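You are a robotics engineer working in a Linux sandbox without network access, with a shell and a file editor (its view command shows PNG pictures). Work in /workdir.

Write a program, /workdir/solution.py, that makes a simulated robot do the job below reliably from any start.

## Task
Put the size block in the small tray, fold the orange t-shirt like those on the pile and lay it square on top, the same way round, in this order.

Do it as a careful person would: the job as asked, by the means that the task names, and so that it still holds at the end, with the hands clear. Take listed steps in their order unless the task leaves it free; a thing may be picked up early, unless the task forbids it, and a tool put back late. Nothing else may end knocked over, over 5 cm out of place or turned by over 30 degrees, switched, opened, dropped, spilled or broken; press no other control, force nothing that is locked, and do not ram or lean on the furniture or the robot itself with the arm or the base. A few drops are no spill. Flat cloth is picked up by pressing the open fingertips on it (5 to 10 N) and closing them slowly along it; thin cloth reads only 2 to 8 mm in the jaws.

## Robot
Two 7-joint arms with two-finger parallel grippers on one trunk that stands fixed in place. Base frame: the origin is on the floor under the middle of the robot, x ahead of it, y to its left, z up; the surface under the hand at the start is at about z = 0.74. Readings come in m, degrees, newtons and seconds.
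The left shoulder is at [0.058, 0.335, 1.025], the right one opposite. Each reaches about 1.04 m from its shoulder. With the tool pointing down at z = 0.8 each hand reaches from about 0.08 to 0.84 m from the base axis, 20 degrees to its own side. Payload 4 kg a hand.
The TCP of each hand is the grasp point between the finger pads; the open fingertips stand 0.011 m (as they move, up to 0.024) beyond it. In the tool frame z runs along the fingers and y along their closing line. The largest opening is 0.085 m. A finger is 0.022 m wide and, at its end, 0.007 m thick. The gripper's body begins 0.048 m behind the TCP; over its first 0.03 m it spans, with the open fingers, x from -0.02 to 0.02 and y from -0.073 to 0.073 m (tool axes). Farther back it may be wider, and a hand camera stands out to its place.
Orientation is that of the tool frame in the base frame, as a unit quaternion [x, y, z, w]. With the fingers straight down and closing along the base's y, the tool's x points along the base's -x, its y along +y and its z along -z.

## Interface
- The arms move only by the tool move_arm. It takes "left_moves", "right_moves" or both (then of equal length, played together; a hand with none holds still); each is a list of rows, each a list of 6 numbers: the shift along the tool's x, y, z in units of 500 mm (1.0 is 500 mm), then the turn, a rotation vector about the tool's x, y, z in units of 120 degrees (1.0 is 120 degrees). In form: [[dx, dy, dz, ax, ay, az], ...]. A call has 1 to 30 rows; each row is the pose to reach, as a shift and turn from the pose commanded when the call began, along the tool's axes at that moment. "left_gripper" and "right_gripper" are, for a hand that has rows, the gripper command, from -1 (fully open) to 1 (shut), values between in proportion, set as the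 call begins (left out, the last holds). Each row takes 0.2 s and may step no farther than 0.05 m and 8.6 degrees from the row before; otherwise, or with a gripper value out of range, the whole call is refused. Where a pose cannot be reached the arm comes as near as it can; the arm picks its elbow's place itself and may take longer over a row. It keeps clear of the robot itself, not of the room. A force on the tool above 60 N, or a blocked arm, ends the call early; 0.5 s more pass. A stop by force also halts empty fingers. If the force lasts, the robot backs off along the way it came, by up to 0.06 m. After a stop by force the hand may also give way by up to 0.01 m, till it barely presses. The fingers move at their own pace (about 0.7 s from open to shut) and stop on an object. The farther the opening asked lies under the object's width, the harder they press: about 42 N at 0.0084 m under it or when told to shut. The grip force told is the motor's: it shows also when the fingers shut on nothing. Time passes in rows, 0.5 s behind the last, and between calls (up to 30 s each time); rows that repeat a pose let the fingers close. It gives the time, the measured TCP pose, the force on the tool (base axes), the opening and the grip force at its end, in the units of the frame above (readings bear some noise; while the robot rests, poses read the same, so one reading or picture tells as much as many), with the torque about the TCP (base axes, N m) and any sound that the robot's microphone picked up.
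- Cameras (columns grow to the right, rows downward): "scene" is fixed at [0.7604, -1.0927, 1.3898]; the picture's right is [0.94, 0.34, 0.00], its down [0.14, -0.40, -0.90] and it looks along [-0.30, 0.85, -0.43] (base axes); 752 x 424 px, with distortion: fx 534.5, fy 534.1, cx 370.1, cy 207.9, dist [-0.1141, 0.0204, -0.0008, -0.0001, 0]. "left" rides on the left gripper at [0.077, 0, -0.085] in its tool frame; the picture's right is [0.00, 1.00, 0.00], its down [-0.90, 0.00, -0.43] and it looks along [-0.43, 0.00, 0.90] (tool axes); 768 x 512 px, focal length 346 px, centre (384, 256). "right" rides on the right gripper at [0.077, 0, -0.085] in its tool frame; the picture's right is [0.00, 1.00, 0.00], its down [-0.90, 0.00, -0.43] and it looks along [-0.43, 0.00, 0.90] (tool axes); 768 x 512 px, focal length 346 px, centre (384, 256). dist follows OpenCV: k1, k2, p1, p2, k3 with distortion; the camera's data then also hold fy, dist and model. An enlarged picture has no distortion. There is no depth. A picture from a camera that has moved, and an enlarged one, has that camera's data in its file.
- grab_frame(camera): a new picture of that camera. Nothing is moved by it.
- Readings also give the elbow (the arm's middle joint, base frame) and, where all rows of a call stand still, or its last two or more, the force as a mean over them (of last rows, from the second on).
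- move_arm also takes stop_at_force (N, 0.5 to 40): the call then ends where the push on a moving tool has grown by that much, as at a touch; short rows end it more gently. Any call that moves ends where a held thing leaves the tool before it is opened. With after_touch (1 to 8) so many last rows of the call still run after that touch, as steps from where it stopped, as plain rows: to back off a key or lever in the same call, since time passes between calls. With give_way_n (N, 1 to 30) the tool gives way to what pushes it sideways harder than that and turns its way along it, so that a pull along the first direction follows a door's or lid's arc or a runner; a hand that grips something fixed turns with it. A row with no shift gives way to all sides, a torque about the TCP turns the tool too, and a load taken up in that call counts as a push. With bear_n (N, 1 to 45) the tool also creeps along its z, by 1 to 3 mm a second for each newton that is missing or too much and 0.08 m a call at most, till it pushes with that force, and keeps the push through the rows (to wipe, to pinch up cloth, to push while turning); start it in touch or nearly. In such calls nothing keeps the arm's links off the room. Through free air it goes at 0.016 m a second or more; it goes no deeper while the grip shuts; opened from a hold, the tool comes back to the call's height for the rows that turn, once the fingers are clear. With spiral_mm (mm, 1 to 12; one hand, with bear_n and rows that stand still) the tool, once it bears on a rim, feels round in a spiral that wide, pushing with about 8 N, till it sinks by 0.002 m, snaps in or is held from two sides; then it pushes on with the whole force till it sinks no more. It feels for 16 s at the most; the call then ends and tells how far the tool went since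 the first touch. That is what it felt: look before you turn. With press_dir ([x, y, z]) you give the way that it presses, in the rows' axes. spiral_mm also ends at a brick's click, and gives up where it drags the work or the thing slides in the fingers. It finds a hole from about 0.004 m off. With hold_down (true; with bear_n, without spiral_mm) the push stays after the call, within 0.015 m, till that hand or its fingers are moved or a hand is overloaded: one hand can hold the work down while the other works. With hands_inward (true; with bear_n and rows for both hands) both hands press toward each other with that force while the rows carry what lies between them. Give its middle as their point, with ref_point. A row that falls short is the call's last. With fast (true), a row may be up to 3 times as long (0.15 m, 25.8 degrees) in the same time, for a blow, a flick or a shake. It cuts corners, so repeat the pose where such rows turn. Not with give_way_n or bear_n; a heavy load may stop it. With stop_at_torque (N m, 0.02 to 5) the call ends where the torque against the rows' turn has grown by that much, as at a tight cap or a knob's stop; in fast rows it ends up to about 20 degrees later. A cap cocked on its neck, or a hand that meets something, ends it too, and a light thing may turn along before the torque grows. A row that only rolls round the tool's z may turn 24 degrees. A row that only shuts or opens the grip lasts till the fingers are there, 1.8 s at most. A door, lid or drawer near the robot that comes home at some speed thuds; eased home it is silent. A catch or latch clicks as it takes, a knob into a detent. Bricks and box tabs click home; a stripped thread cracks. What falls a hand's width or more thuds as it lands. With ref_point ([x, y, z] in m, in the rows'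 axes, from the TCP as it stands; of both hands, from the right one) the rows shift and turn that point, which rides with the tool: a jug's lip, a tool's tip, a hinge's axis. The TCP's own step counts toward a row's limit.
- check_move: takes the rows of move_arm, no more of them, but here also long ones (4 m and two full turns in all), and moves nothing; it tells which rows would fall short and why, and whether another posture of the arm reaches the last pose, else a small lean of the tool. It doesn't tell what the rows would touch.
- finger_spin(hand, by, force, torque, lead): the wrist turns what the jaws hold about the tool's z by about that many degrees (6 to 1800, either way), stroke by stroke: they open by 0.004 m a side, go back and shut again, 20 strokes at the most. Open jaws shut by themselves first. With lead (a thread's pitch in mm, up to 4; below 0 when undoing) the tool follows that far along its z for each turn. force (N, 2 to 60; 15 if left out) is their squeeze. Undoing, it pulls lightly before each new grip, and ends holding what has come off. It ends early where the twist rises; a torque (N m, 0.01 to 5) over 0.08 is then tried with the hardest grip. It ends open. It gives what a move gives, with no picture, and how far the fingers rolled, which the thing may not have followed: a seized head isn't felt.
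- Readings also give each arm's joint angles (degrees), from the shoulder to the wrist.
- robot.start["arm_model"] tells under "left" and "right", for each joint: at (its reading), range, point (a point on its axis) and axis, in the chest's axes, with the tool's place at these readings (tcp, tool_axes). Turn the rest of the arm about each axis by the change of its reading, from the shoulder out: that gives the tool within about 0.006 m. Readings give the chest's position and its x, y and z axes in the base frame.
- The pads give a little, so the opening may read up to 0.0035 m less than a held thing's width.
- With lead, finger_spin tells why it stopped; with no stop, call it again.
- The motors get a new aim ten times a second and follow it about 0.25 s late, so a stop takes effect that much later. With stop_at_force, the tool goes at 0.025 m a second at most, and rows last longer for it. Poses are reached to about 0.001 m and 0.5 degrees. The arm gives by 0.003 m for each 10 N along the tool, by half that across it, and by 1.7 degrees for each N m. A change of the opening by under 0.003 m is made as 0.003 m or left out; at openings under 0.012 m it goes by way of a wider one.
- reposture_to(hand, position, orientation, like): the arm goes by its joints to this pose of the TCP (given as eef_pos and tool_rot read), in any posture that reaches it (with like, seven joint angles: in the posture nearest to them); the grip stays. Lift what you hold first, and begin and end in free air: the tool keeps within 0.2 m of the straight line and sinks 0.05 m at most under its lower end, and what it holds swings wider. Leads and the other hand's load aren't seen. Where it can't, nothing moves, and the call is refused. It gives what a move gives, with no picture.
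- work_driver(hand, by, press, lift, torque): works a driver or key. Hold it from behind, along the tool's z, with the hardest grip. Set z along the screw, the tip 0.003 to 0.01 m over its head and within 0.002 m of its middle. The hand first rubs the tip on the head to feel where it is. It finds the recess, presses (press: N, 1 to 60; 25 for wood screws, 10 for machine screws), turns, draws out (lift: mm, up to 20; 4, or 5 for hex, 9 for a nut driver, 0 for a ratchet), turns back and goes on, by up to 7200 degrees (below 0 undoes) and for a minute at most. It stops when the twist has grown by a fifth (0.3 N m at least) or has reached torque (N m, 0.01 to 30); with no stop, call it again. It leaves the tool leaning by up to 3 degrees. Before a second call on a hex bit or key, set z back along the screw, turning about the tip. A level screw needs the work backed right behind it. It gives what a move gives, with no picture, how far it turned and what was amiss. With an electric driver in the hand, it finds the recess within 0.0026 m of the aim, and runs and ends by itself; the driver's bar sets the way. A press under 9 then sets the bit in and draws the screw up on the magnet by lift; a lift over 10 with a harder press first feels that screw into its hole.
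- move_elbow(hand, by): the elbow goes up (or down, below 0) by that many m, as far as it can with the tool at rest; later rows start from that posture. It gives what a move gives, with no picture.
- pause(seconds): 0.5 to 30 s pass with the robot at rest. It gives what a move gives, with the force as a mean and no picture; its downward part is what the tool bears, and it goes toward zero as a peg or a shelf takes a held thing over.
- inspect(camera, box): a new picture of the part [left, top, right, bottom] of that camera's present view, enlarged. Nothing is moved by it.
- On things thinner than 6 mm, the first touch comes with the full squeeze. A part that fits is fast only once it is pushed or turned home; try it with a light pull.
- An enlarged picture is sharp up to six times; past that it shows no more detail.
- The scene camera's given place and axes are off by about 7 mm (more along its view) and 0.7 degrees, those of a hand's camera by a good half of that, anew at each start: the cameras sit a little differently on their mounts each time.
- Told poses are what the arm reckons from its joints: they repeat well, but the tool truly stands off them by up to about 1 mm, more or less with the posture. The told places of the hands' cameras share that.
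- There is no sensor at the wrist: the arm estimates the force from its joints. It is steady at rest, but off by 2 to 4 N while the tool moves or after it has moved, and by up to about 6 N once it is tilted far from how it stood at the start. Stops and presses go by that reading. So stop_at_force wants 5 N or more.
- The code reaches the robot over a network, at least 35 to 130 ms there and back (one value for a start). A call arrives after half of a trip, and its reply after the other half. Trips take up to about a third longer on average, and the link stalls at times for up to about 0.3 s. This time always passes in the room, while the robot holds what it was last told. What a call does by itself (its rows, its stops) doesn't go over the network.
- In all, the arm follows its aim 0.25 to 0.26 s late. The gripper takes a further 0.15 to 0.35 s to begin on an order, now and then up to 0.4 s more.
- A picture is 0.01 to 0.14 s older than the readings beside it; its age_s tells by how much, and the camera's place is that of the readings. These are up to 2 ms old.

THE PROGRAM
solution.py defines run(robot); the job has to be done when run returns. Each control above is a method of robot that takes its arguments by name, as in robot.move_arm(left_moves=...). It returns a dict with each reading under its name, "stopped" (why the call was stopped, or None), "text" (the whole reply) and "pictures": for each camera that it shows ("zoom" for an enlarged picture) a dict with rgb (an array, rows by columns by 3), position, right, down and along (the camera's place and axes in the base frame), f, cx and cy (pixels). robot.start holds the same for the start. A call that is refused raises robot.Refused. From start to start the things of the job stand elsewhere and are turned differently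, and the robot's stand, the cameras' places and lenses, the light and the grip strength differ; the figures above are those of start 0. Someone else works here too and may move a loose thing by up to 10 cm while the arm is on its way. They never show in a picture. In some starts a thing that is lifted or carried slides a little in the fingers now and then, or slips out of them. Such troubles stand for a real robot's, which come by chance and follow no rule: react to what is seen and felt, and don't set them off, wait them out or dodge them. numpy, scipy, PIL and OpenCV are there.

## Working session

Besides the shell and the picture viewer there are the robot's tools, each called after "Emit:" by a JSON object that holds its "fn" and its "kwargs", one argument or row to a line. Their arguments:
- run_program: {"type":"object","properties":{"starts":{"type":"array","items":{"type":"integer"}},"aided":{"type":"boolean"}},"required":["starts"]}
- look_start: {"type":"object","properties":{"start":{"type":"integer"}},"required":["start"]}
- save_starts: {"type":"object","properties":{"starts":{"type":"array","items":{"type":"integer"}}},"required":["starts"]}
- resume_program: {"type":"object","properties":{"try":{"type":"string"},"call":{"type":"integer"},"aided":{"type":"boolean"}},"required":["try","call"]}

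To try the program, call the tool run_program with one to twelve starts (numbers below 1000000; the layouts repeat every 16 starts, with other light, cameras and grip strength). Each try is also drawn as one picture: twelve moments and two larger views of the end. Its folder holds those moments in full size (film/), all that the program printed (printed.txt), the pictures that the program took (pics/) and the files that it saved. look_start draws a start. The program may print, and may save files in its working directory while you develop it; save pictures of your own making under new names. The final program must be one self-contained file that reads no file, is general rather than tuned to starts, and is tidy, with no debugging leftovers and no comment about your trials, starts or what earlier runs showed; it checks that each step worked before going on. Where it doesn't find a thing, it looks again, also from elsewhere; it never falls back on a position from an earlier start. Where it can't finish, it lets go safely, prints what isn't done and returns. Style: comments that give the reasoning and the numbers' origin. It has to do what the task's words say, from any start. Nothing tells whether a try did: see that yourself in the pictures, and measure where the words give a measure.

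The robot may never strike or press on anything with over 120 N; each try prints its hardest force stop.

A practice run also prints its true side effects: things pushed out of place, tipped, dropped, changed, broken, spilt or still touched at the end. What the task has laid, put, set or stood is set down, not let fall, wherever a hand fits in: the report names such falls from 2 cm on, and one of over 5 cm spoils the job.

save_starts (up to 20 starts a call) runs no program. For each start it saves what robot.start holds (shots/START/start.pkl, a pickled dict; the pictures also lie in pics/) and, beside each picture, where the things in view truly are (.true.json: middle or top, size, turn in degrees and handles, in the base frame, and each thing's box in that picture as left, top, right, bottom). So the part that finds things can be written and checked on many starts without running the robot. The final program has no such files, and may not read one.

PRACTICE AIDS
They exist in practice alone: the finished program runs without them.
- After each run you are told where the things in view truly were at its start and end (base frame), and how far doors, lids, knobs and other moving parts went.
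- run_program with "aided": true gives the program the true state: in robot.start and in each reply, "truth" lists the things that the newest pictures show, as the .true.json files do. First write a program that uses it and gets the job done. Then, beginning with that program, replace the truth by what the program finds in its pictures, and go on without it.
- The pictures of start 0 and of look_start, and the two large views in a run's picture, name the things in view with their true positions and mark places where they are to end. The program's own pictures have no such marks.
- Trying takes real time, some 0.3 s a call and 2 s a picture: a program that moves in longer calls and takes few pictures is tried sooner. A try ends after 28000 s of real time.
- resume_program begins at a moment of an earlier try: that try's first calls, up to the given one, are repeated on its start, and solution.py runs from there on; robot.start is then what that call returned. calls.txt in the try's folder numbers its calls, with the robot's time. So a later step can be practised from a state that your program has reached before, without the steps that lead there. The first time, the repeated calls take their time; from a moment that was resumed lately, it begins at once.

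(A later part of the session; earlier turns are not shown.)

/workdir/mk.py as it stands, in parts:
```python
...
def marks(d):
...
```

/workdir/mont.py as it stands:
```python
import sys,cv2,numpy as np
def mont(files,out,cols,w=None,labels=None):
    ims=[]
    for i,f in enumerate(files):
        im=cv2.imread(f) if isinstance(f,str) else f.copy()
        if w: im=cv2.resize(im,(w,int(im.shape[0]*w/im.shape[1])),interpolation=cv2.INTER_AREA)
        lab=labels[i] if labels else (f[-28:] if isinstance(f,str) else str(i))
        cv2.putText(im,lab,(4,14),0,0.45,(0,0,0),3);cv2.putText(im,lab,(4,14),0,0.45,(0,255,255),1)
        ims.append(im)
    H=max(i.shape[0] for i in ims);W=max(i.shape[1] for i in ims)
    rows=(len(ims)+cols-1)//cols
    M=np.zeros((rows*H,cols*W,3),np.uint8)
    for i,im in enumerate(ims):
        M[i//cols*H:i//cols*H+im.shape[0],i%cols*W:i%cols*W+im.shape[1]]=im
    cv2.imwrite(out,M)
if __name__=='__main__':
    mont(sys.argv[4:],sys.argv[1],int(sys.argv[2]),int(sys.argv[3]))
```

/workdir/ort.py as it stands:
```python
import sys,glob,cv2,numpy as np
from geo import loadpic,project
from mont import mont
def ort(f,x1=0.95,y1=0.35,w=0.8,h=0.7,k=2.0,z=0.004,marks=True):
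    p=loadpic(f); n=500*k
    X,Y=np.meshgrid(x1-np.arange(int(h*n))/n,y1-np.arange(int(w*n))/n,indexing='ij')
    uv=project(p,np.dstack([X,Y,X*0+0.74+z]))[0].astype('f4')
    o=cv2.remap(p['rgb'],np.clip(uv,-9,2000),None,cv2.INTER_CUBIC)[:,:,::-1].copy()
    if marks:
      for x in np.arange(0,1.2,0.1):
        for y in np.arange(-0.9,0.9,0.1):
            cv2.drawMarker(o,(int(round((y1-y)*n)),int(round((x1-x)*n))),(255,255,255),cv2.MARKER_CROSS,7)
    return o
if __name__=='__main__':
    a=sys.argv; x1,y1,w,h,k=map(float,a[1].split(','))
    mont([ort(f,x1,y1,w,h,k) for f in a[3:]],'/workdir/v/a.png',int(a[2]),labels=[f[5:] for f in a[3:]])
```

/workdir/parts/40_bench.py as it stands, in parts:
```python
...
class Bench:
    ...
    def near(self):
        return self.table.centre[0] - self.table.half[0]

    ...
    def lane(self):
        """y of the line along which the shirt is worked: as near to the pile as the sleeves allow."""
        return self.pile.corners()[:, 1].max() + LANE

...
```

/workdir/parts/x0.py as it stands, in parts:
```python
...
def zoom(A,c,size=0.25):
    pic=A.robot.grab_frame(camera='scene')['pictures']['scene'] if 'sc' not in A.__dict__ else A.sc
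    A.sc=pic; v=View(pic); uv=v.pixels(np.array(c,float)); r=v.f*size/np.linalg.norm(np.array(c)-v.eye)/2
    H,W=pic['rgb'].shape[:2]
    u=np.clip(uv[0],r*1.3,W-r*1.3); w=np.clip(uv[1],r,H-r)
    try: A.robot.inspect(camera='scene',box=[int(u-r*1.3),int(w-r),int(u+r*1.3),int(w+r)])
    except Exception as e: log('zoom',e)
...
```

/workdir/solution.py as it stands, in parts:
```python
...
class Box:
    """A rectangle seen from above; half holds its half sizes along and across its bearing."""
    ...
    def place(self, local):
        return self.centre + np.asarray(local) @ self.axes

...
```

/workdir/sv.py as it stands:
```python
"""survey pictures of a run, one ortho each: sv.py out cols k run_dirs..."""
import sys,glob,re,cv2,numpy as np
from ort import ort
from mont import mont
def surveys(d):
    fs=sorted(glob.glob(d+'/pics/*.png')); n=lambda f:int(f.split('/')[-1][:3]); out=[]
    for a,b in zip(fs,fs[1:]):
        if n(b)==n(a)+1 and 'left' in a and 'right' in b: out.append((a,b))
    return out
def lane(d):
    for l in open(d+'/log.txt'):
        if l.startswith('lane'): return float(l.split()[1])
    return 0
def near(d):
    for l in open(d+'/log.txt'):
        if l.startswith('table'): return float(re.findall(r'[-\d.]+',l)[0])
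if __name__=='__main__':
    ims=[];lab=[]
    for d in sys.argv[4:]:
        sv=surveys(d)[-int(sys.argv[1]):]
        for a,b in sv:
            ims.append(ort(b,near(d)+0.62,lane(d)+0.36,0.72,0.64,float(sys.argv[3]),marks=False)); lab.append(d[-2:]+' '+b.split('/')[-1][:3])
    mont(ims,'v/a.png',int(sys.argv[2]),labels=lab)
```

View /workdir/v/a.png

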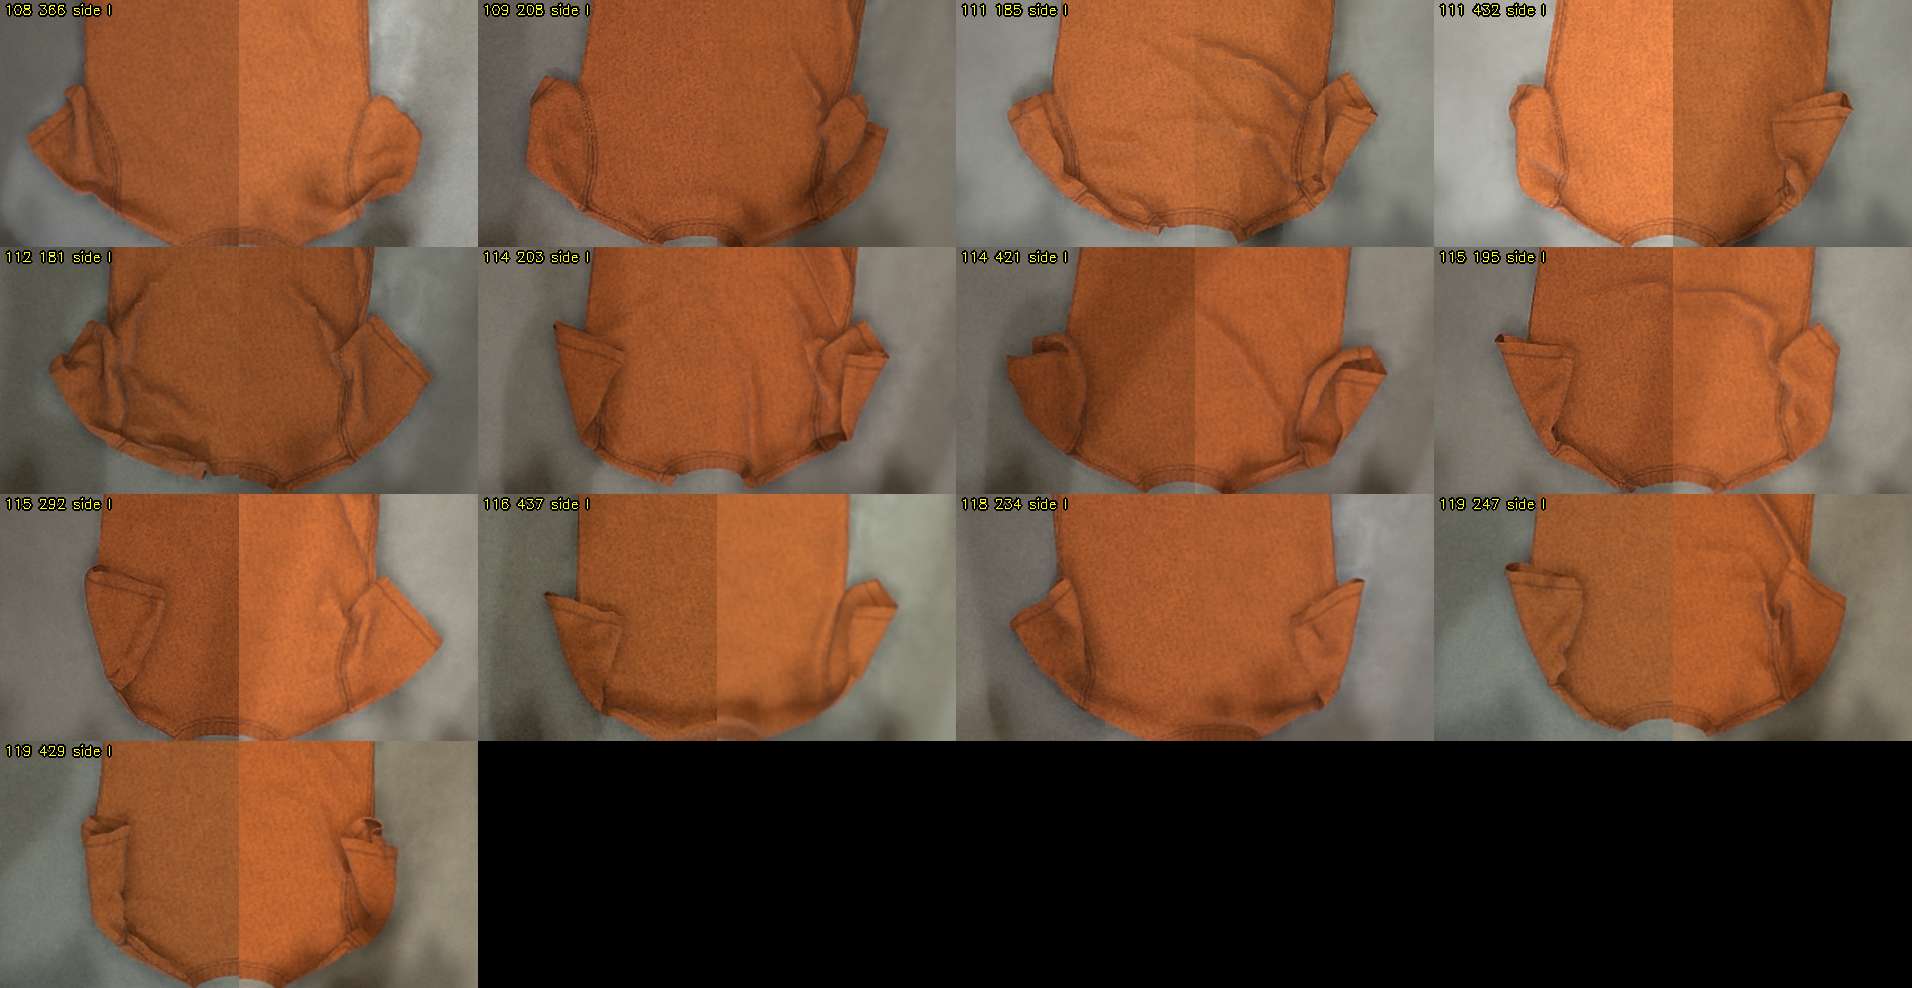

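```bash
cd /workdir; python - <<'EOF'
from mk import *
ims=[];lab=[]
for s in (111,118):
    d=f'runs/026_start{s}'
    M=marks(d); i=[k for k,m in enumerate(M) if 'not lie square' in m[0]][0]
    b=[m for m in M[:i] if m[0].startswith('BUNDLE')][-1]
    z=sorted(glob.glob(d+'/pics/*zoom.png'))[0]
    for f in (b[2],z,M[i][2]): ims.append(cv2.resize(cv2.imread(f),(640,427))); lab.append(f[9:])
mont(ims,'v/a.png',3,labels=lab)
EOF
for s in 111 118; do awk '/^BUNDLE/{f=1} f{print; n++} /not lie square/{exit}' runs/026_start$s/log.txt | cut -c1-170 | head -14; done
```

```text
BUNDLE [ 0.718 -0.089] -13.878344055524622 fit [0.229 0.202] extent [0.237 0.214] out [-0.003 -0.008] [0.006 0.004] fill 0.903 print 1151 [0.117 0.005] truth {'name': 'or
   411.1 w1597 move 6 rows  |l 0.635 0.018 0.850 F-0.1 w55.3 q-14,93,-103,59,60,77,62 s103 |r 0.598 -0.136 0.850 F-0.7 w55.3 q-18,67,-77,80,62,72,19 s67
   414.0 w1601 elbow 0.157  |l 0.635 0.018 0.850 F-1.5 w55.3 q-11,72,-55,59,7,61,87 s52 |r 0.598 -0.136 0.850 F-0.7 w55.3 q-18,67,-77,80,62,72,19 s67
   415.0 w1608 move 2 rows  |l 0.637 0.020 0.780 F-0.1 w55.3 q-11,78,-54,59,8,57,91 s53 |r 0.598 -0.136 0.779 F-0.5 w55.3 q-17,73,-73,84,68,66,16 s67
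   416.7 w1627 hold None  |l 0.636 0.016 0.769 F4.0 w55.6 q-11,79,-53,60,8,56,92 s53 |r 0.597 -0.138 0.770 F4.3 w55.6 q-18,73,-72,85,69,64,15 s66
   419.4 w1674 hold 0.0  |l 0.636 0.015 0.771 F7.2 w6.8 q-10,79,-53,60,8,55,91 s53 |r 0.599 -0.138 0.774 F8.0 w8.3 q-18,73,-72,84,68,65,16 s66
   422.6 w1727 move 9 rows  |l 0.756 -0.012 1.076 F-0.9 w6.5 q-2,63,-58,30,8,71,96 s56 |r 0.715 -0.165 1.081 F-3.3 w7.7 q-14,50,-79,63,69,78,30 s62
   428.0 w1823 move 24 rows  |l 0.739 -0.382 1.076 F0.1 w6.0 q50,64,3,34,34,11,34 s0 |r 0.754 -0.541 1.077 F-4.8 w7.7 q-69,79,-105,83,79,39,87 s96
   431.9 w1918 move 12 rows  |l 0.546 -0.406 0.842 F0.0 w5.3 q39,74,-36,38,9,35,39 s37 |r 0.565 -0.564 0.848 F0.8 w7.1 q-59,74,-85,71,64,89,86 s78
   433.3 w1942 hold 0.04  |l 0.546 -0.406 0.841 F-0.4 w40.5 q39,74,-36,38,9,35,39 s37 |r 0.564 -0.564 0.847 F-0.4 w40.5 q-58,74,-84,70,64,89,85 s78
   434.4 w1953 move 2 rows  |l 0.545 -0.406 0.911 F0.1 w40.5 q40,70,-36,34,8,42,37 s36 |r 0.564 -0.564 0.917 F-1.5 w40.5 q-57,69,-87,65,60,96,87 s78
   435.3 w1954 move 1 rows  |l 0.546 -0.407 0.953 F0.6 w40.5 q40,67,-35,33,8,45,35 s36 |r 0.565 -0.564 0.953 F-0.5 w40.5 q-56,66,-88,61,58,99,89 s77
   438.8 w1958 move 11 rows  |l 0.379 0.581 1.199 F-0.8 w40.5 q-42,8,2,71,-8,94,43 s-0 |r 0.565 -0.564 0.952 F-0.7 w40.5 q-56,66,-87,61,58,99,89 s77
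   441.0 w1960 move 5 rows  |l 0.379 0.581 1.199 F-1.0 w40.5 q-42,8,2,71,-7,94,43 s0 |r 0.553 -0.492 0.903 F-1.0 w85.2 q-43,30,-26,104,5,31,24 s14
BUNDLE [0.718 0.119] 7.012555053930754 fit [0.221 0.193] extent [0.238 0.197] out [-0.002 -0.002] [0.015 0.001] fill 0.912 print 1390 [ 0.095 -0.002] truth {'name': 'oran
   501.8 w2609 move 5 rows  |l 0.608 0.188 0.849 F-1.8 w55.2 q-42,94,-101,88,66,66,42 s102 |r 0.627 0.035 0.849 F-0.1 w55.2 q8,76,-81,49,67,85,41 s77
   504.7 w2612 elbow 0.210  |l 0.608 0.188 0.849 F-1.8 w55.2 q-38,65,-58,88,8,42,82 s51 |r 0.627 0.035 0.850 F-0.2 w55.2 q8,76,-81,49,67,85,41 s77
   505.8 w2619 move 2 rows  |l 0.609 0.187 0.779 F-1.6 w55.2 q-37,72,-55,88,10,36,85 s52 |r 0.627 0.037 0.779 F-0.1 w55.2 q8,81,-79,52,70,79,39 s77
   507.3 w2648 hold None  |l 0.610 0.183 0.768 F4.5 w55.6 q-36,73,-54,89,11,34,86 s52 |r 0.628 0.034 0.769 F4.1 w55.2 q7,82,-79,54,71,78,39 s77
   509.4 w2704 hold 0.0  |l 0.610 0.181 0.770 F7.3 w7.1 q-36,73,-54,88,11,35,85 s52 |r 0.629 0.033 0.773 F6.4 w6.7 q7,81,-78,54,70,78,39 s77
   512.2 w2758 move 9 rows  |l 0.731 0.202 1.076 F-1.2 w6.7 q-38,52,-68,72,10,44,89 s53 |r 0.746 0.052 1.081 F0.0 w6.3 q15,60,-80,33,77,80,51 s74
   517.5 w2827 move 24 rows  |l 0.678 -0.204 1.084 F-2.7 w6.7 q20,50,-38,49,13,43,41 s32 |r 0.713 -0.351 1.090 F-1.4 w6.3 q-26,57,-84,36,54,98,89 s75
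   520.8 w2874 move 12 rows  |l 0.479 -0.252 0.841 F-0.9 w6.7 q26,55,-33,90,6,2,32 s28 |r 0.518 -0.399 0.846 F1.5 w6.3 q-53,68,-83,94,59,77,68 s71
   522.1 w2896 hold 0.04  |l 0.479 -0.252 0.841 F-1.4 w39.7 q26,55,-33,90,6,2,32 s28 |r 0.518 -0.399 0.846 F0.6 w40.3 q-53,68,-83,94,59,78,68 s71
   525.9 w2948 elbow -0.061  |l 0.479 -0.252 0.841 F-2.2 w39.7 q16,64,-56,90,90,18,-38 s49 |r 0.518 -0.399 0.846 F0.4 w40.3 q-53,68,-83,94,59,78,68 s71
   526.8 w2958 move 2 rows  |l 0.479 -0.252 0.911 F-1.5 w39.7 q13,61,-65,87,76,27,-25 s54 |r 0.519 -0.399 0.917 F-0.7 w40.3 q-53,62,-87,89,53,84,70 s70
   527.7 w2959 move 1 rows  |l 0.480 -0.252 0.953 F-2.0 w39.7 q12,59,-70,85,71,32,-20 s57 |r 0.518 -0.399 0.951 F-1.3 w40.3 q-53,60,-89,86,50,88,71 s71
   531.3 w2963 move 9 rows  |l 0.381 0.580 1.200 F-0.4 w39.7 q-87,42,-112,69,46,110,-5 s77 |r 0.518 -0.399 0.951 F-1.3 w40.3 q-53,60,-89,86,50,88,71 s71
```

View /workdir/v/a.png

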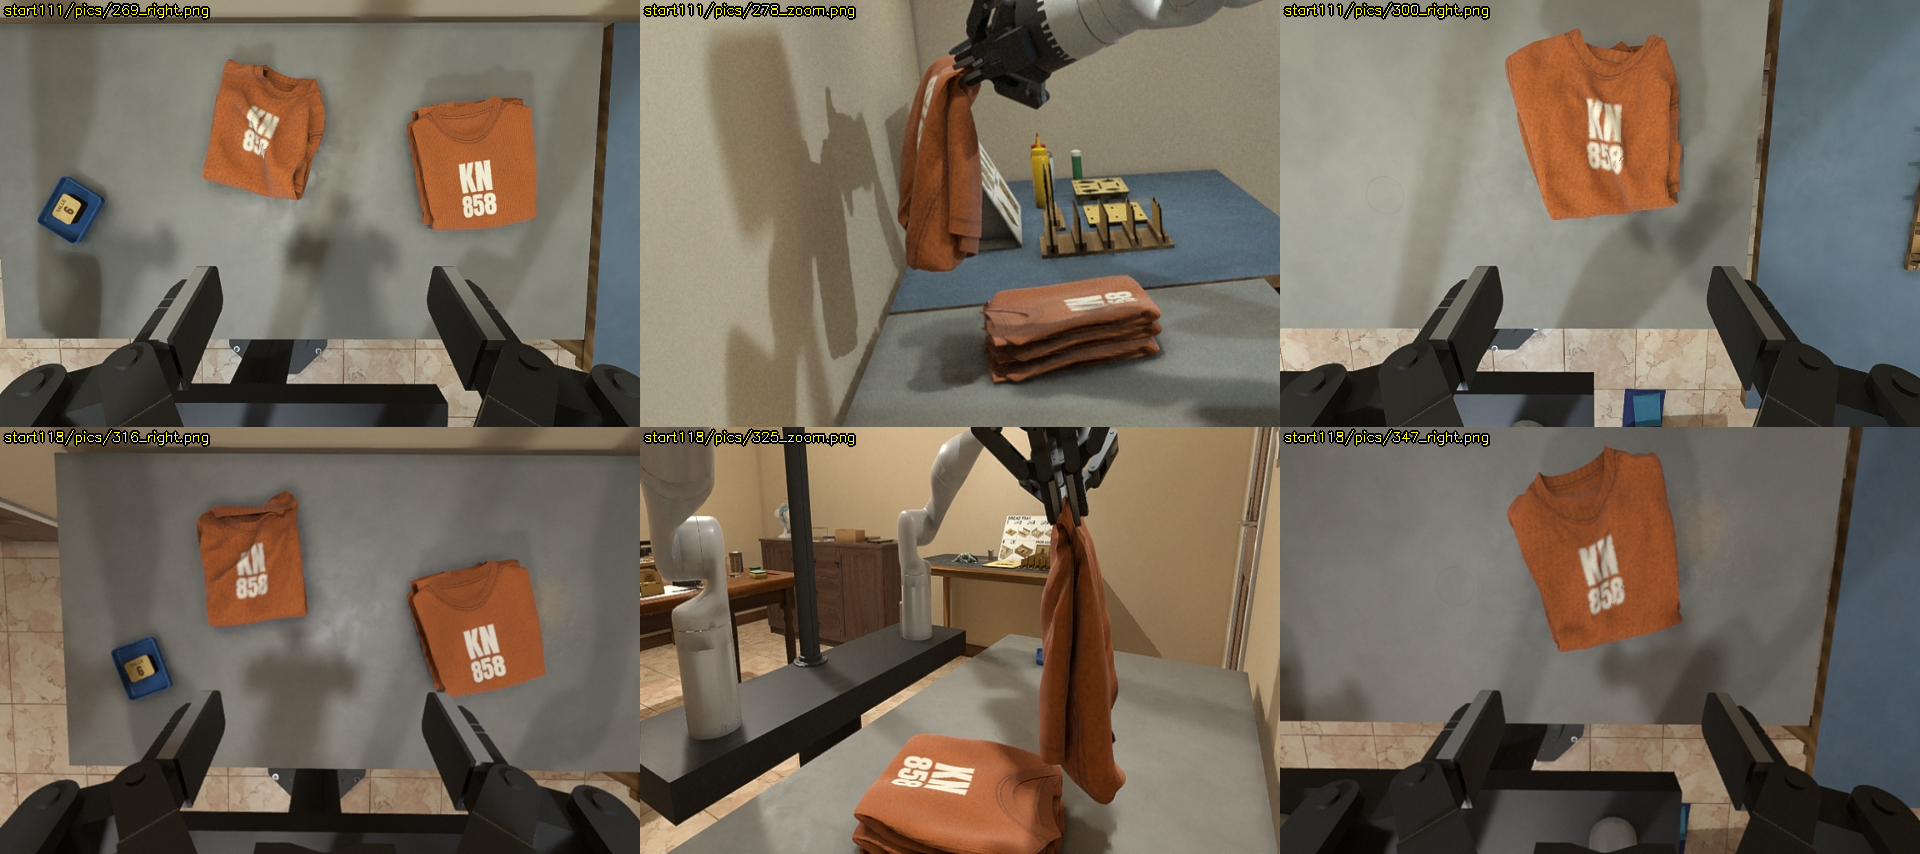

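```bash
cd /workdir; grep -B12 'SHIRT brushed' runs/025_start*/log.txt | grep -E 'SHIRT' | sed -E 's/ truth.*//' | cut -c1-170; python - <<'EOF'
from mk import *
ims=[];lab=[]
for d in sorted(glob.glob('runs/025_start*')):
    M=[m for m in marks(d) if m[0].startswith('SHIRT')]
    for i,m in enumerate(M):
        if 'brushed' in m[0]:
            for l,a,b in M[i-1:i+1]:
                if b: ims.append(ort(b,max(near(d)+0.03,0.25)+0.54,lane(d)+0.32,0.64,0.6,1.2,marks=False)); lab.append(d[-3:]+' '+b.split('/')[-1][:3]+' '+l[:13])
mont(ims,'v/a.png',4,labels=lab)
EOF
```

```text
runs/025_start101/log.txt-SHIRT area 0.160 front False wing 0.0038 amiss 0.0003 sleeves 0.248 0.226 pose [ 0.373 -0.107] 0.3
runs/025_start101/log.txt:SHIRT brushed amiss 0.0332 sleeves 0.103 0.251 pose [ 0.809 -0.319] 172.1
runs/025_start103/log.txt-SHIRT area 0.150 front False wing 0.0064 amiss 0.0008 sleeves 0.183 0.194 pose [ 0.423 -0.009] -3.9
runs/025_start103/log.txt:SHIRT brushed amiss 0.0029 sleeves 0.258 0.205 pose [ 0.39  -0.135] 1.9
runs/025_start105/log.txt-SHIRT area 0.157 front False wing 0.0045 amiss 0.0002 sleeves 0.187 0.218 pose [ 0.26  -0.094] -3.7
runs/025_start105/log.txt:SHIRT brushed amiss 0.0009 sleeves 0.270 0.225 pose [ 0.213 -0.217] 1.4
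runs/025_start107/log.txt-SHIRT area 0.165 front False wing 0.0052 amiss 0.0000 sleeves 0.225 0.225 pose [0.371 0.085] -2.6
runs/025_start107/log.txt:SHIRT brushed amiss 0.0000 sleeves 0.235 0.273 pose [0.348 0.148] -3.4
runs/025_start97/log.txt-SHIRT area 0.160 front False wing 0.0051 amiss 0.0002 sleeves 0.185 0.251 pose [0.368 0.154] -4.2
runs/025_start97/log.txt:SHIRT brushed amiss 0.0024 sleeves 0.265 0.219 pose [0.335 0.011] 1.9
runs/025_start99/log.txt-SHIRT area 0.154 front False wing 0.0062 amiss 0.0003 sleeves 0.179 0.198 pose [ 0.238 -0.114] 2.4
runs/025_start99/log.txt:SHIRT brushed amiss 0.0022 sleeves 0.222 0.219 pose [ 0.199 -0.27 ] 10.0
```

View /workdir/v/a.png

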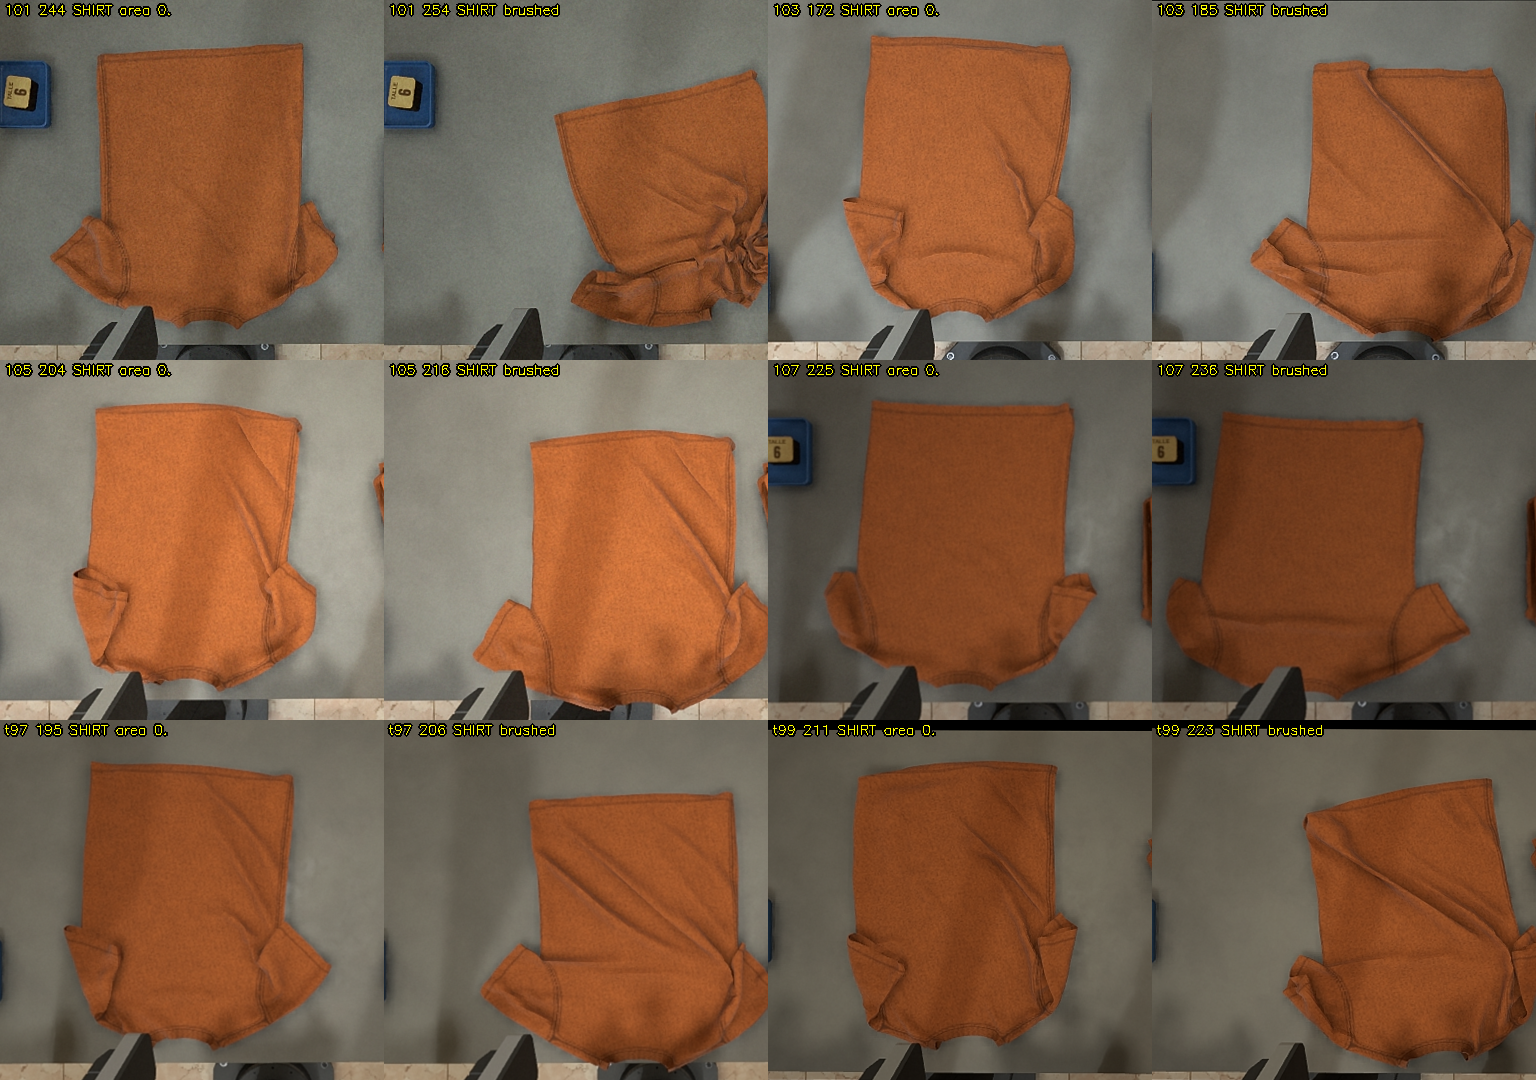

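```bash
cd /workdir; python - <<'EOF'
from mk import *
ims=[];lab=[]
for s,k in ((117,0),(112,0),(108,-3),(115,-3)):
    d=f'runs/026_start{s}'
    M=[m for m in marks(d) if re.match('side left|CREASE',m[0])][k:][:3]
    for l,a,b in M:
        f=b or a
        ims.append(ort(f,max(near(d)+0.03,0.25)+0.32,lane(d)+0.3,0.6,0.33,2.1,marks=False)); lab.append(d[-3:]+' '+f.split('/')[-1][:3]+' '+l[:13])
mont(ims,'v/a.png',3,labels=lab)
EOF
```

```text
(no output)
```

View /workdir/v/a.png

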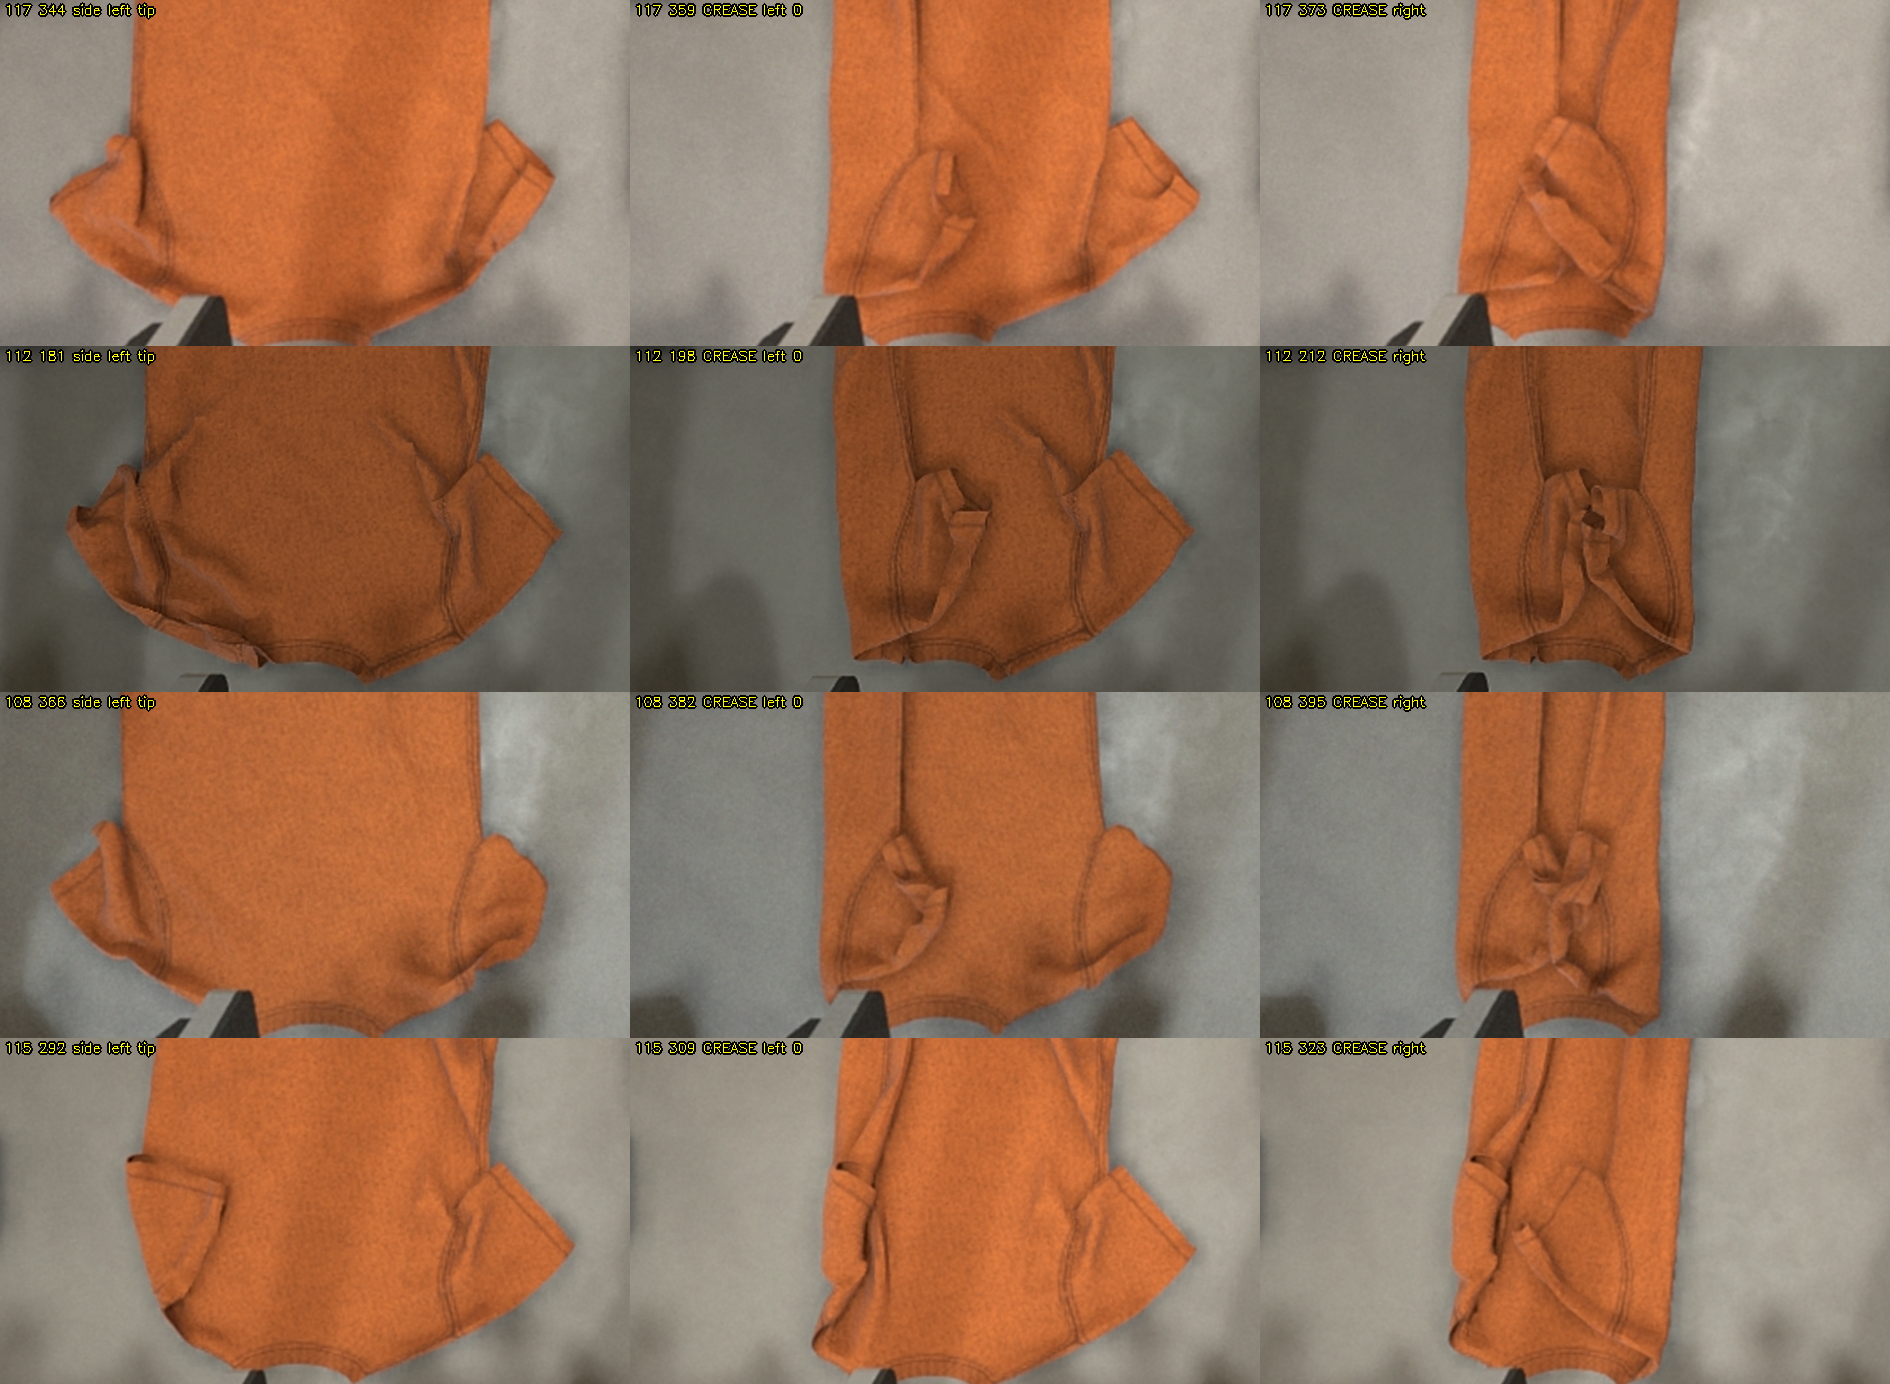

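```bash
cd /workdir; awk '/^SHIRT area 0.159/{f=1} f{print; n++} n>16{exit}' runs/026_start108/log.txt | sed 's/np.float64//g' | cut -c1-330; echo; for s in 108 116; do grep -B9 -A1 'fingers are empty' runs/026_start$s/log.txt | sed 's/np.float64//g'| cut -c1-260; done; grep -B12 -A3 'cut short' runs/026_start115/log.txt | sed 's/np.float64//g'| cut -c1-360
```

```text
SHIRT area 0.159 front 1253 wing 0.0044 amiss 0.0003 pose [0.644 0.279] -83.6 truth [[0.533, -0.203, 0.75], [0.855, -0.182, 0.747], [0.817, 0.161, 0.741], [0.447, 0.137, 0.741]]
shoulders {'left': array([0.492, 0.195]), 'right': array([0.812, 0.225])} 185.37284016021425 90 {'left': ((38.37284016021431), 20), 'right': ((17.37284016021431), 55)} [43. 83.]
   257.2 w1023 elbow -0.036  |l 0.562 0.164 1.212 F0.6 w85.2 q-14,30,-75,60,46,94,-45 s45 |r 0.562 -0.116 1.212 F0.8 w85.2 q-3,32,-71,55,50,97,-49 s46
   259.4 w1028 move 6 rows  |l 0.493 0.197 0.850 F1.7 w40.4 q0,38,-44,111,62,54,-120 s27 |r 0.776 0.177 0.903 F2.0 w40.4 q27,69,-48,51,96,49,-74 s46 (row 6: the arm would meet the other arm; short by 0.08 m and 5.0 degrees)
   261.1 w1029 elbow -0.069  |l 0.493 0.197 0.850 F1.5 w40.4 q-12,52,-69,111,75,73,-128 s50 |r 0.775 0.177 0.903 F1.5 w40.4 q27,69,-48,51,96,49,-74 s46
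   262.6 w1031 move 4 rows  |l 0.493 0.195 0.791 F1.3 w40.4 q-9,58,-64,113,83,70,-136 s51 |r 0.798 0.208 0.819 F1.0 w40.4 q31,79,-44,42,103,42,-78 s45 (row 3: the arm would meet the other arm; short by 0.017 m and 1.0 degrees)
trouble the hands did not get to the cloth
   263.4 w1032 move 2 rows  |l 0.492 0.196 0.819 F2.1 w40.4 q-10,55,-67,113,80,71,-133 s51 |r 0.798 0.207 0.861 F1.0 w40.4 q30,76,-46,42,99,44,-74 s46 (row 1: the arm would meet the other arm; short by 0.026 m and 0.0 degrees)
   264.1 w1034 move 1 rows  |l 0.494 0.195 0.860 F0.4 w40.4 q-12,51,-70,110,74,73,-128 s50 |r 0.798 0.208 0.901 F0.3 w40.4 q30,73,-47,41,95,46,-69 s46 (row 1: the arm would meet the other arm; short by 0.04 m and 0.0 degrees)
   267.1 w1037 move 7 rows  |l 0.561 0.167 1.212 F-0.4 w84.8 q-15,39,-96,60,63,104,-52 s67 |r 0.560 -0.114 1.209 F0.0 w85.2 q-4,32,-73,57,50,96,-50 s47
SHIRT area 0.159 front 1224 wing 0.0044 amiss 0.0001 pose [0.645 0.28 ] -83.7 truth [[0.533, -0.203, 0.75], [0.855, -0.182, 0.747], [0.817, 0.161, 0.741], [0.447, 0.137, 0.741]]
shoulders {'left': array([0.49 , 0.195]), 'right': array([0.812, 0.225])} 185.33777915497342 90 {'left': ((38.33777915497342), 20), 'right': ((17.33777915497342), 55)} [43. 83.]
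   270.9 w1045 move 6 rows  |l 0.491 0.195 0.850 F0.9 w40.0 q-8,46,-60,111,70,64,-126 s40 |r 0.775 0.173 0.902 F0.2 w40.4 q26,69,-48,51,97,49,-75 s46 (row 6: the arm would meet the other arm; short by 0.081 m and 5.0 degrees)
   272.8 w1049 move 4 rows  |l 0.491 0.195 0.791 F0.1 w40.0 q-5,52,-54,114,79,60,-134 s41 |r 0.800 0.208 0.818 F0.4 w40.4 q31,80,-43,42,102,41,-78 s44 (row 3: the arm would meet the other arm; short by 0.015 m and 1.0 degrees)
trouble the hands did not get to the cloth
   274.4 w1050 move 2 rows  |l 0.490 0.196 0.822 F-0.7 w40.0 q-7,48,-56,113,74,61,-130 s40 |r 0.798 0.206 0.857 F0.5 w40.4 q30,76,-46,42,100,44,-75 s46 (row 1: the arm would meet the other arm; short by 0.023 m and 0.0 degrees)
   275.1 w1051 move 1 rows  |l 0.490 0.195 0.861 F0.1 w40.0 q-9,44,-61,111,68,64,-124 s40 |r 0.799 0.206 0.899 F-0.8 w40.4 q30,74,-48,41,96,46,-69 s47 (row 1: the arm would meet the other arm; short by 0.039 m and 0.0 degrees)

   712.5 w3630 move 2 rows  |l 0.562 0.198 1.213 F1.3 w85.2 q-22,30,-81,62,47,94,-43 s48 |r 0.561 -0.081 1.212 F0.0 w84.8 q6,31,-61,51,46,96,-48 s41
   713.8 w3633 move 2 rows  |l 0.561 0.200 1.212 F0.6 w85.2 q-23,30,-82,63,47,93,-43 s47 |r 0.562 -0.080 1.213 F-0.4 w84.8 q6,31,-61,51,46,96,-48 s41
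tray [0.608 0.238] 3.780071901259349 [0.056 0.047] block [0.61  0.237] 178.67658985241752 [0.025 0.02 ] 0.019999999999999997
   715.2 w3637 move 2 rows  |l 0.561 0.165 1.212 F1.8 w85.2 q-15,31,-79,60,50,95,-47 s48 |r 0.561 -0.115 1.212 F-0.3 w84.8 q-2,28,-63,56,44,94,-46 s39
STRIP [0.671 0.038] -1.4586450545793355 [0.467 0.189] out 0.012536722796859606 0.23760695036147236 {'left': array([-0.219,  0.07 ]), 'right': array([-0.234, -0.07 ])} {'left': 25, 'right': 25}
   718.3 w3643 move 5 rows  |l 0.454 0.121 0.851 F2.0 w50.4 q-33,74,-92,111,68,62,16 s81 |r 0.437 -0.032 0.850 F0.5 w50.1 q-19,61,-77,110,62,44,7 s61
   719.5 w3649 move 2 rows  |l 0.454 0.122 0.775 F1.6 w50.4 q-32,80,-83,113,77,56,14 s79 |r 0.435 -0.035 0.775 F1.0 w50.1 q-16,66,-67,113,74,36,1 s58
   721.0 w3665 hold None  |l 0.454 0.122 0.770 F3.5 w50.4 q-32,80,-83,113,78,55,14 s79 |r 0.435 -0.035 0.767 F4.2 w50.1 q-15,66,-66,113,75,35,-0 s57
   723.0 w3687 hold 0.0  |l 0.455 0.122 0.771 F6.9 w0.0 q-32,80,-83,114,78,55,13 s79 |r 0.437 -0.034 0.770 F7.8 w2.3 q-16,66,-66,113,74,35,0 s58
trouble the fingers are empty
   724.8 w3703 hold 0.04  |l 0.455 0.122 0.771 F1.8 w40.0 q-32,80,-82,114,78,55,13 s78 |r 0.437 -0.034 0.770 F7.6 w2.3 q-16,66,-66,113,74,35,0 s58
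   821.6 w4057 move 2 rows  |l 0.457 0.304 1.212 F0.7 w85.3 q-67,27,-113,82,40,90,-39 s48 |r 0.457 0.023 1.213 F0.5 w85.3 q24,28,-56,54,45,99,-64 s36
tray [0.564 0.347] 15.650245712287376 [0.056 0.046] block [0.563 0.354] 112.8180594073678 [0.025 0.02 ] 0.015
   823.2 w4060 move 2 rows  |l 0.457 0.233 1.213 F-1.4 w85.3 q-54,20,-103,80,36,89,-44 s36 |r 0.457 -0.047 1.213 F0.7 w85.3 q8,21,-62,64,38,94,-59 s29
STRIP [0.553 0.096] -2.435146269443692 [0.457 0.195] out 0.012796282832849865 0.229155517314041 {'left': array([-0.218,  0.072]), 'right': array([-0.218, -0.072])} {'left': 25, 'right': 25}
   825.1 w4063 elbow -0.029  |l 0.458 0.233 1.213 F-1.2 w85.3 q-54,20,-103,80,36,89,-44 s36 |r 0.458 -0.047 1.213 F1.2 w85.3 q3,30,-83,64,53,102,-68 s49
   827.0 w4064 move 5 rows  |l 0.338 0.186 0.849 F-0.1 w50.5 q-46,74,-99,133,70,61,6 s85 |r 0.330 0.024 0.850 F0.9 w50.5 q-8,68,-90,122,83,56,-29 s74
   828.1 w4069 move 2 rows  |l 0.339 0.186 0.775 F1.8 w50.5 q-44,82,-88,135,85,58,2 s83 |r 0.332 0.024 0.774 F0.7 w50.5 q-5,75,-80,124,98,53,-36 s73
   829.6 w4079 hold None  |l 0.339 0.186 0.769 F1.6 w50.5 q-44,82,-86,136,86,57,2 s83 |r 0.332 0.024 0.767 F4.4 w50.5 q-5,76,-79,124,100,53,-37 s73
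   831.8 w4097 hold 0.0  |l 0.339 0.186 0.768 F8.3 w0.0 q-44,82,-86,135,86,57,2 s83 |r 0.332 0.024 0.769 F7.4 w1.9 q-5,76,-79,124,99,52,-37 s73
trouble the fingers are empty
   833.6 w4109 hold 0.04  |l 0.339 0.186 0.769 F-0.1 w40.0 q-44,82,-86,135,86,57,2 s83 |r 0.332 0.024 0.769 F7.5 w1.9 q-5,76,-79,124,99,52,-37 s73
lane -0.11412216867664304 room now 0.02568349 then 0.025 [0.44 0.25]
   346.5 w1296 repose  |l 0.356 0.197 1.214 F0.0 w85.3 q-37,35,-132,89,51,111,-79 s66 |r 0.357 -0.083 1.212 F2.5 w85.3 q-20,15,-95,79,36,94,-69 s26
   348.4 w1298 move 3 rows  |l 0.355 0.026 1.212 F-0.1 w85.3 q5,27,-93,72,51,106,-83 s47 |r 0.355 -0.254 1.212 F0.4 w85.3 q-57,34,-137,92,46,106,-68 s64
SHIRT area 0.120 front 0 wing 0.0073 amiss 0.0179 pose [ 0.241 -0.103] -13.0 truth [[0.705, -0.057, 0.759], [0.692, -0.288, 0.742], [0.389, -0.273, 0.741], [0.408, -0.065, 0.776]]
tip [ 0.686 -0.29 ] 0
   352.4 w1307 move 6 rows  |l 0.679 -0.272 0.963 F-0.9 w85.3 q45,72,-57,32,101,71,-75 s56 |r 0.380 -0.579 1.202 F2.6 w85.3 q-82,48,-122,69,55,118,-11 s92
   354.7 w1310 move 2 rows  |l 0.678 -0.272 0.849 F-0.2 w40.5 q44,79,-54,38,105,66,-86 s54 |r 0.380 -0.579 1.202 F3.3 w85.3 q-82,48,-122,69,55,118,-11 s92
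   356.0 w1315 move 2 rows  |l 0.676 -0.273 0.770 F-0.3 w40.5 q45,85,-50,37,107,62,-91 s52 |r 0.380 -0.579 1.202 F3.3 w85.3 q-82,48,-122,69,55,118,-11 s92
   357.7 w1328 hold None  |l 0.678 -0.273 0.765 F5.9 w40.8 q45,86,-49,36,107,62,-92 s51 |r 0.380 -0.579 1.202 F3.2 w85.3 q-82,48,-122,69,55,118,-11 s92
   360.0 w1366 hold 0.0  |l 0.679 -0.273 0.766 F7.1 w4.1 q46,86,-49,36,107,61,-92 s50 |r 0.380 -0.579 1.202 F3.3 w85.3 q-82,48,-122,69,55,118,-11 s92
   364.7 w1428 move 19 rows  |l 0.466 -0.315 1.335 F-1.0 w4.1 q36,47,-91,30,70,72,12 s81 |r 0.380 -0.579 1.202 F3.1 w85.3 q-82,48,-122,69,55,118,-11 s92
   368.3 w1462 move 14 rows stopped in row 14 (left hand): the force on the tool passed its limit at 60 N (the readings are from after the stop); the commanded pose is now the measured one |l 0.463 0.177 0.930 F-0.7 w3.7 q-40,70,-104,106,61,75,20 s87 |r 0.380 -0.579 1.202 F2.3 w85.3 q-82,48,-122,69,55,118,-11 s92
trouble a move was cut short (stopped in row 14 (left hand): the force on the tool passed its limit at 60 N (the readings are from after the stop); the commanded pose is now the measured one)
   369.9 w1475 hold 0.04  |l 0.463 0.176 0.931 F-0.8 w3.7 q-40,70,-104,106,61,75,20 s87 |r 0.380 -0.579 1.202 F2.6 w40.5 q-82,48,-122,69,55,118,-11 s92
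   371.8 w1490 elbow 0.082  |l 0.463 0.176 0.931 F-0.6 w3.7 q-40,70,-104,106,61,75,20 s87 |r 0.380 -0.579 1.202 F3.6 w40.5 q-93,30,-94,69,30,101,10 s51
   372.8 w1497 move 1 rows  |l 0.463 0.176 0.931 F-0.5 w3.7 q-40,70,-104,106,61,75,20 s87 |r 0.380 -0.580 1.200 F1.7 w40.5 q-93,30,-94,69,30,100,10 s51
```

```bash
cd /workdir; for d in runs/026_start1*; do awk -v d=$d '/^STRIP/{f=1} f&&/hold 0.0 /{match($0,/\|l[^|]*/); a=substr($0,RSTART,RLENGTH); match($0,/\|r[^|]*/); b=substr($0,RSTART,RLENGTH); split(a,A," "); split(b,B," "); print d,A[4],A[5],A[6],B[4],B[5],B[6]; f=0}' $d/log.txt; done; python - <<'EOF'
from mk import *
import solution as S
ims=[];lab=[]
for s in (108,116,109,113,117,119):
    d=f'runs/026_start{s}'
    l,a,b=[m for m in marks(d) if re.match('STRIP',m[0])][-1]
    n=[float(x) for x in re.findall(r'-?\d+\.?\d*',l)]; box=S.Box(n[:2],n[2]); sp=[box.place(n[7:9]),box.place(n[9:11])]
    c=(sp[0]+sp[1])/2; k=4; im=ort(b,c[0]+0.16,c[1]+0.15,0.3,0.2,k,marks=False,z=0.007)
    for p in sp:
        for e in (-0.025,0.025):
            q=p+e*box.axes[0]; cv2.line(im,*[tuple(np.round([(c[1]+0.15-(q+w*box.axes[1])[1])*500*k,(c[0]+0.16-(q+w*box.axes[1])[0])*500*k]).astype(int).tolist()) for w in (-0.011,0.011)],(0,255,0),2)
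    ims.append(im); lab.append(d[-3:])
mont(ims,'v/a.png',3,labels=lab)
EOF
```

```text
runs/026_start108 0.771 F6.9 w0.0 0.770 F7.8 w2.3
runs/026_start109 0.770 F10.4 w4.0 0.770 F8.5 w3.6
runs/026_start110 0.770 F8.7 w2.0 0.770 F7.9 w3.1
runs/026_start111 0.770 F7.4 w4.1 0.769 F6.1 w2.0
runs/026_start111 0.769 F7.5 w3.2 0.768 F8.1 w2.7
runs/026_start112 0.768 F6.3 w3.2 0.769 F6.6 w2.0
runs/026_start113 0.770 F8.0 w2.4 0.768 F8.8 w4.4
runs/026_start114 0.767 F7.2 w2.2 0.769 F7.3 w2.9
runs/026_start114 0.767 F6.5 w2.9 0.770 F4.9 w4.0
runs/026_start115 0.769 F7.3 w4.1 0.769 F7.2 w3.7
runs/026_start116 0.769 F7.2 w3.5 0.770 F7.1 w2.4
runs/026_start116 0.768 F8.3 w0.0 0.769 F7.4 w1.9
runs/026_start117 0.770 F6.7 w3.2 0.771 F7.2 w2.4
runs/026_start118 0.770 F8.9 w1.7 0.769 F7.2 w4.0
runs/026_start118 0.771 F7.2 w2.7 0.769 F7.0 w2.7
runs/026_start119 0.768 F6.4 w2.0 0.769 F8.2 w3.6
runs/026_start119 0.769 F7.8 w3.6 0.769 F6.6 w2.8
```

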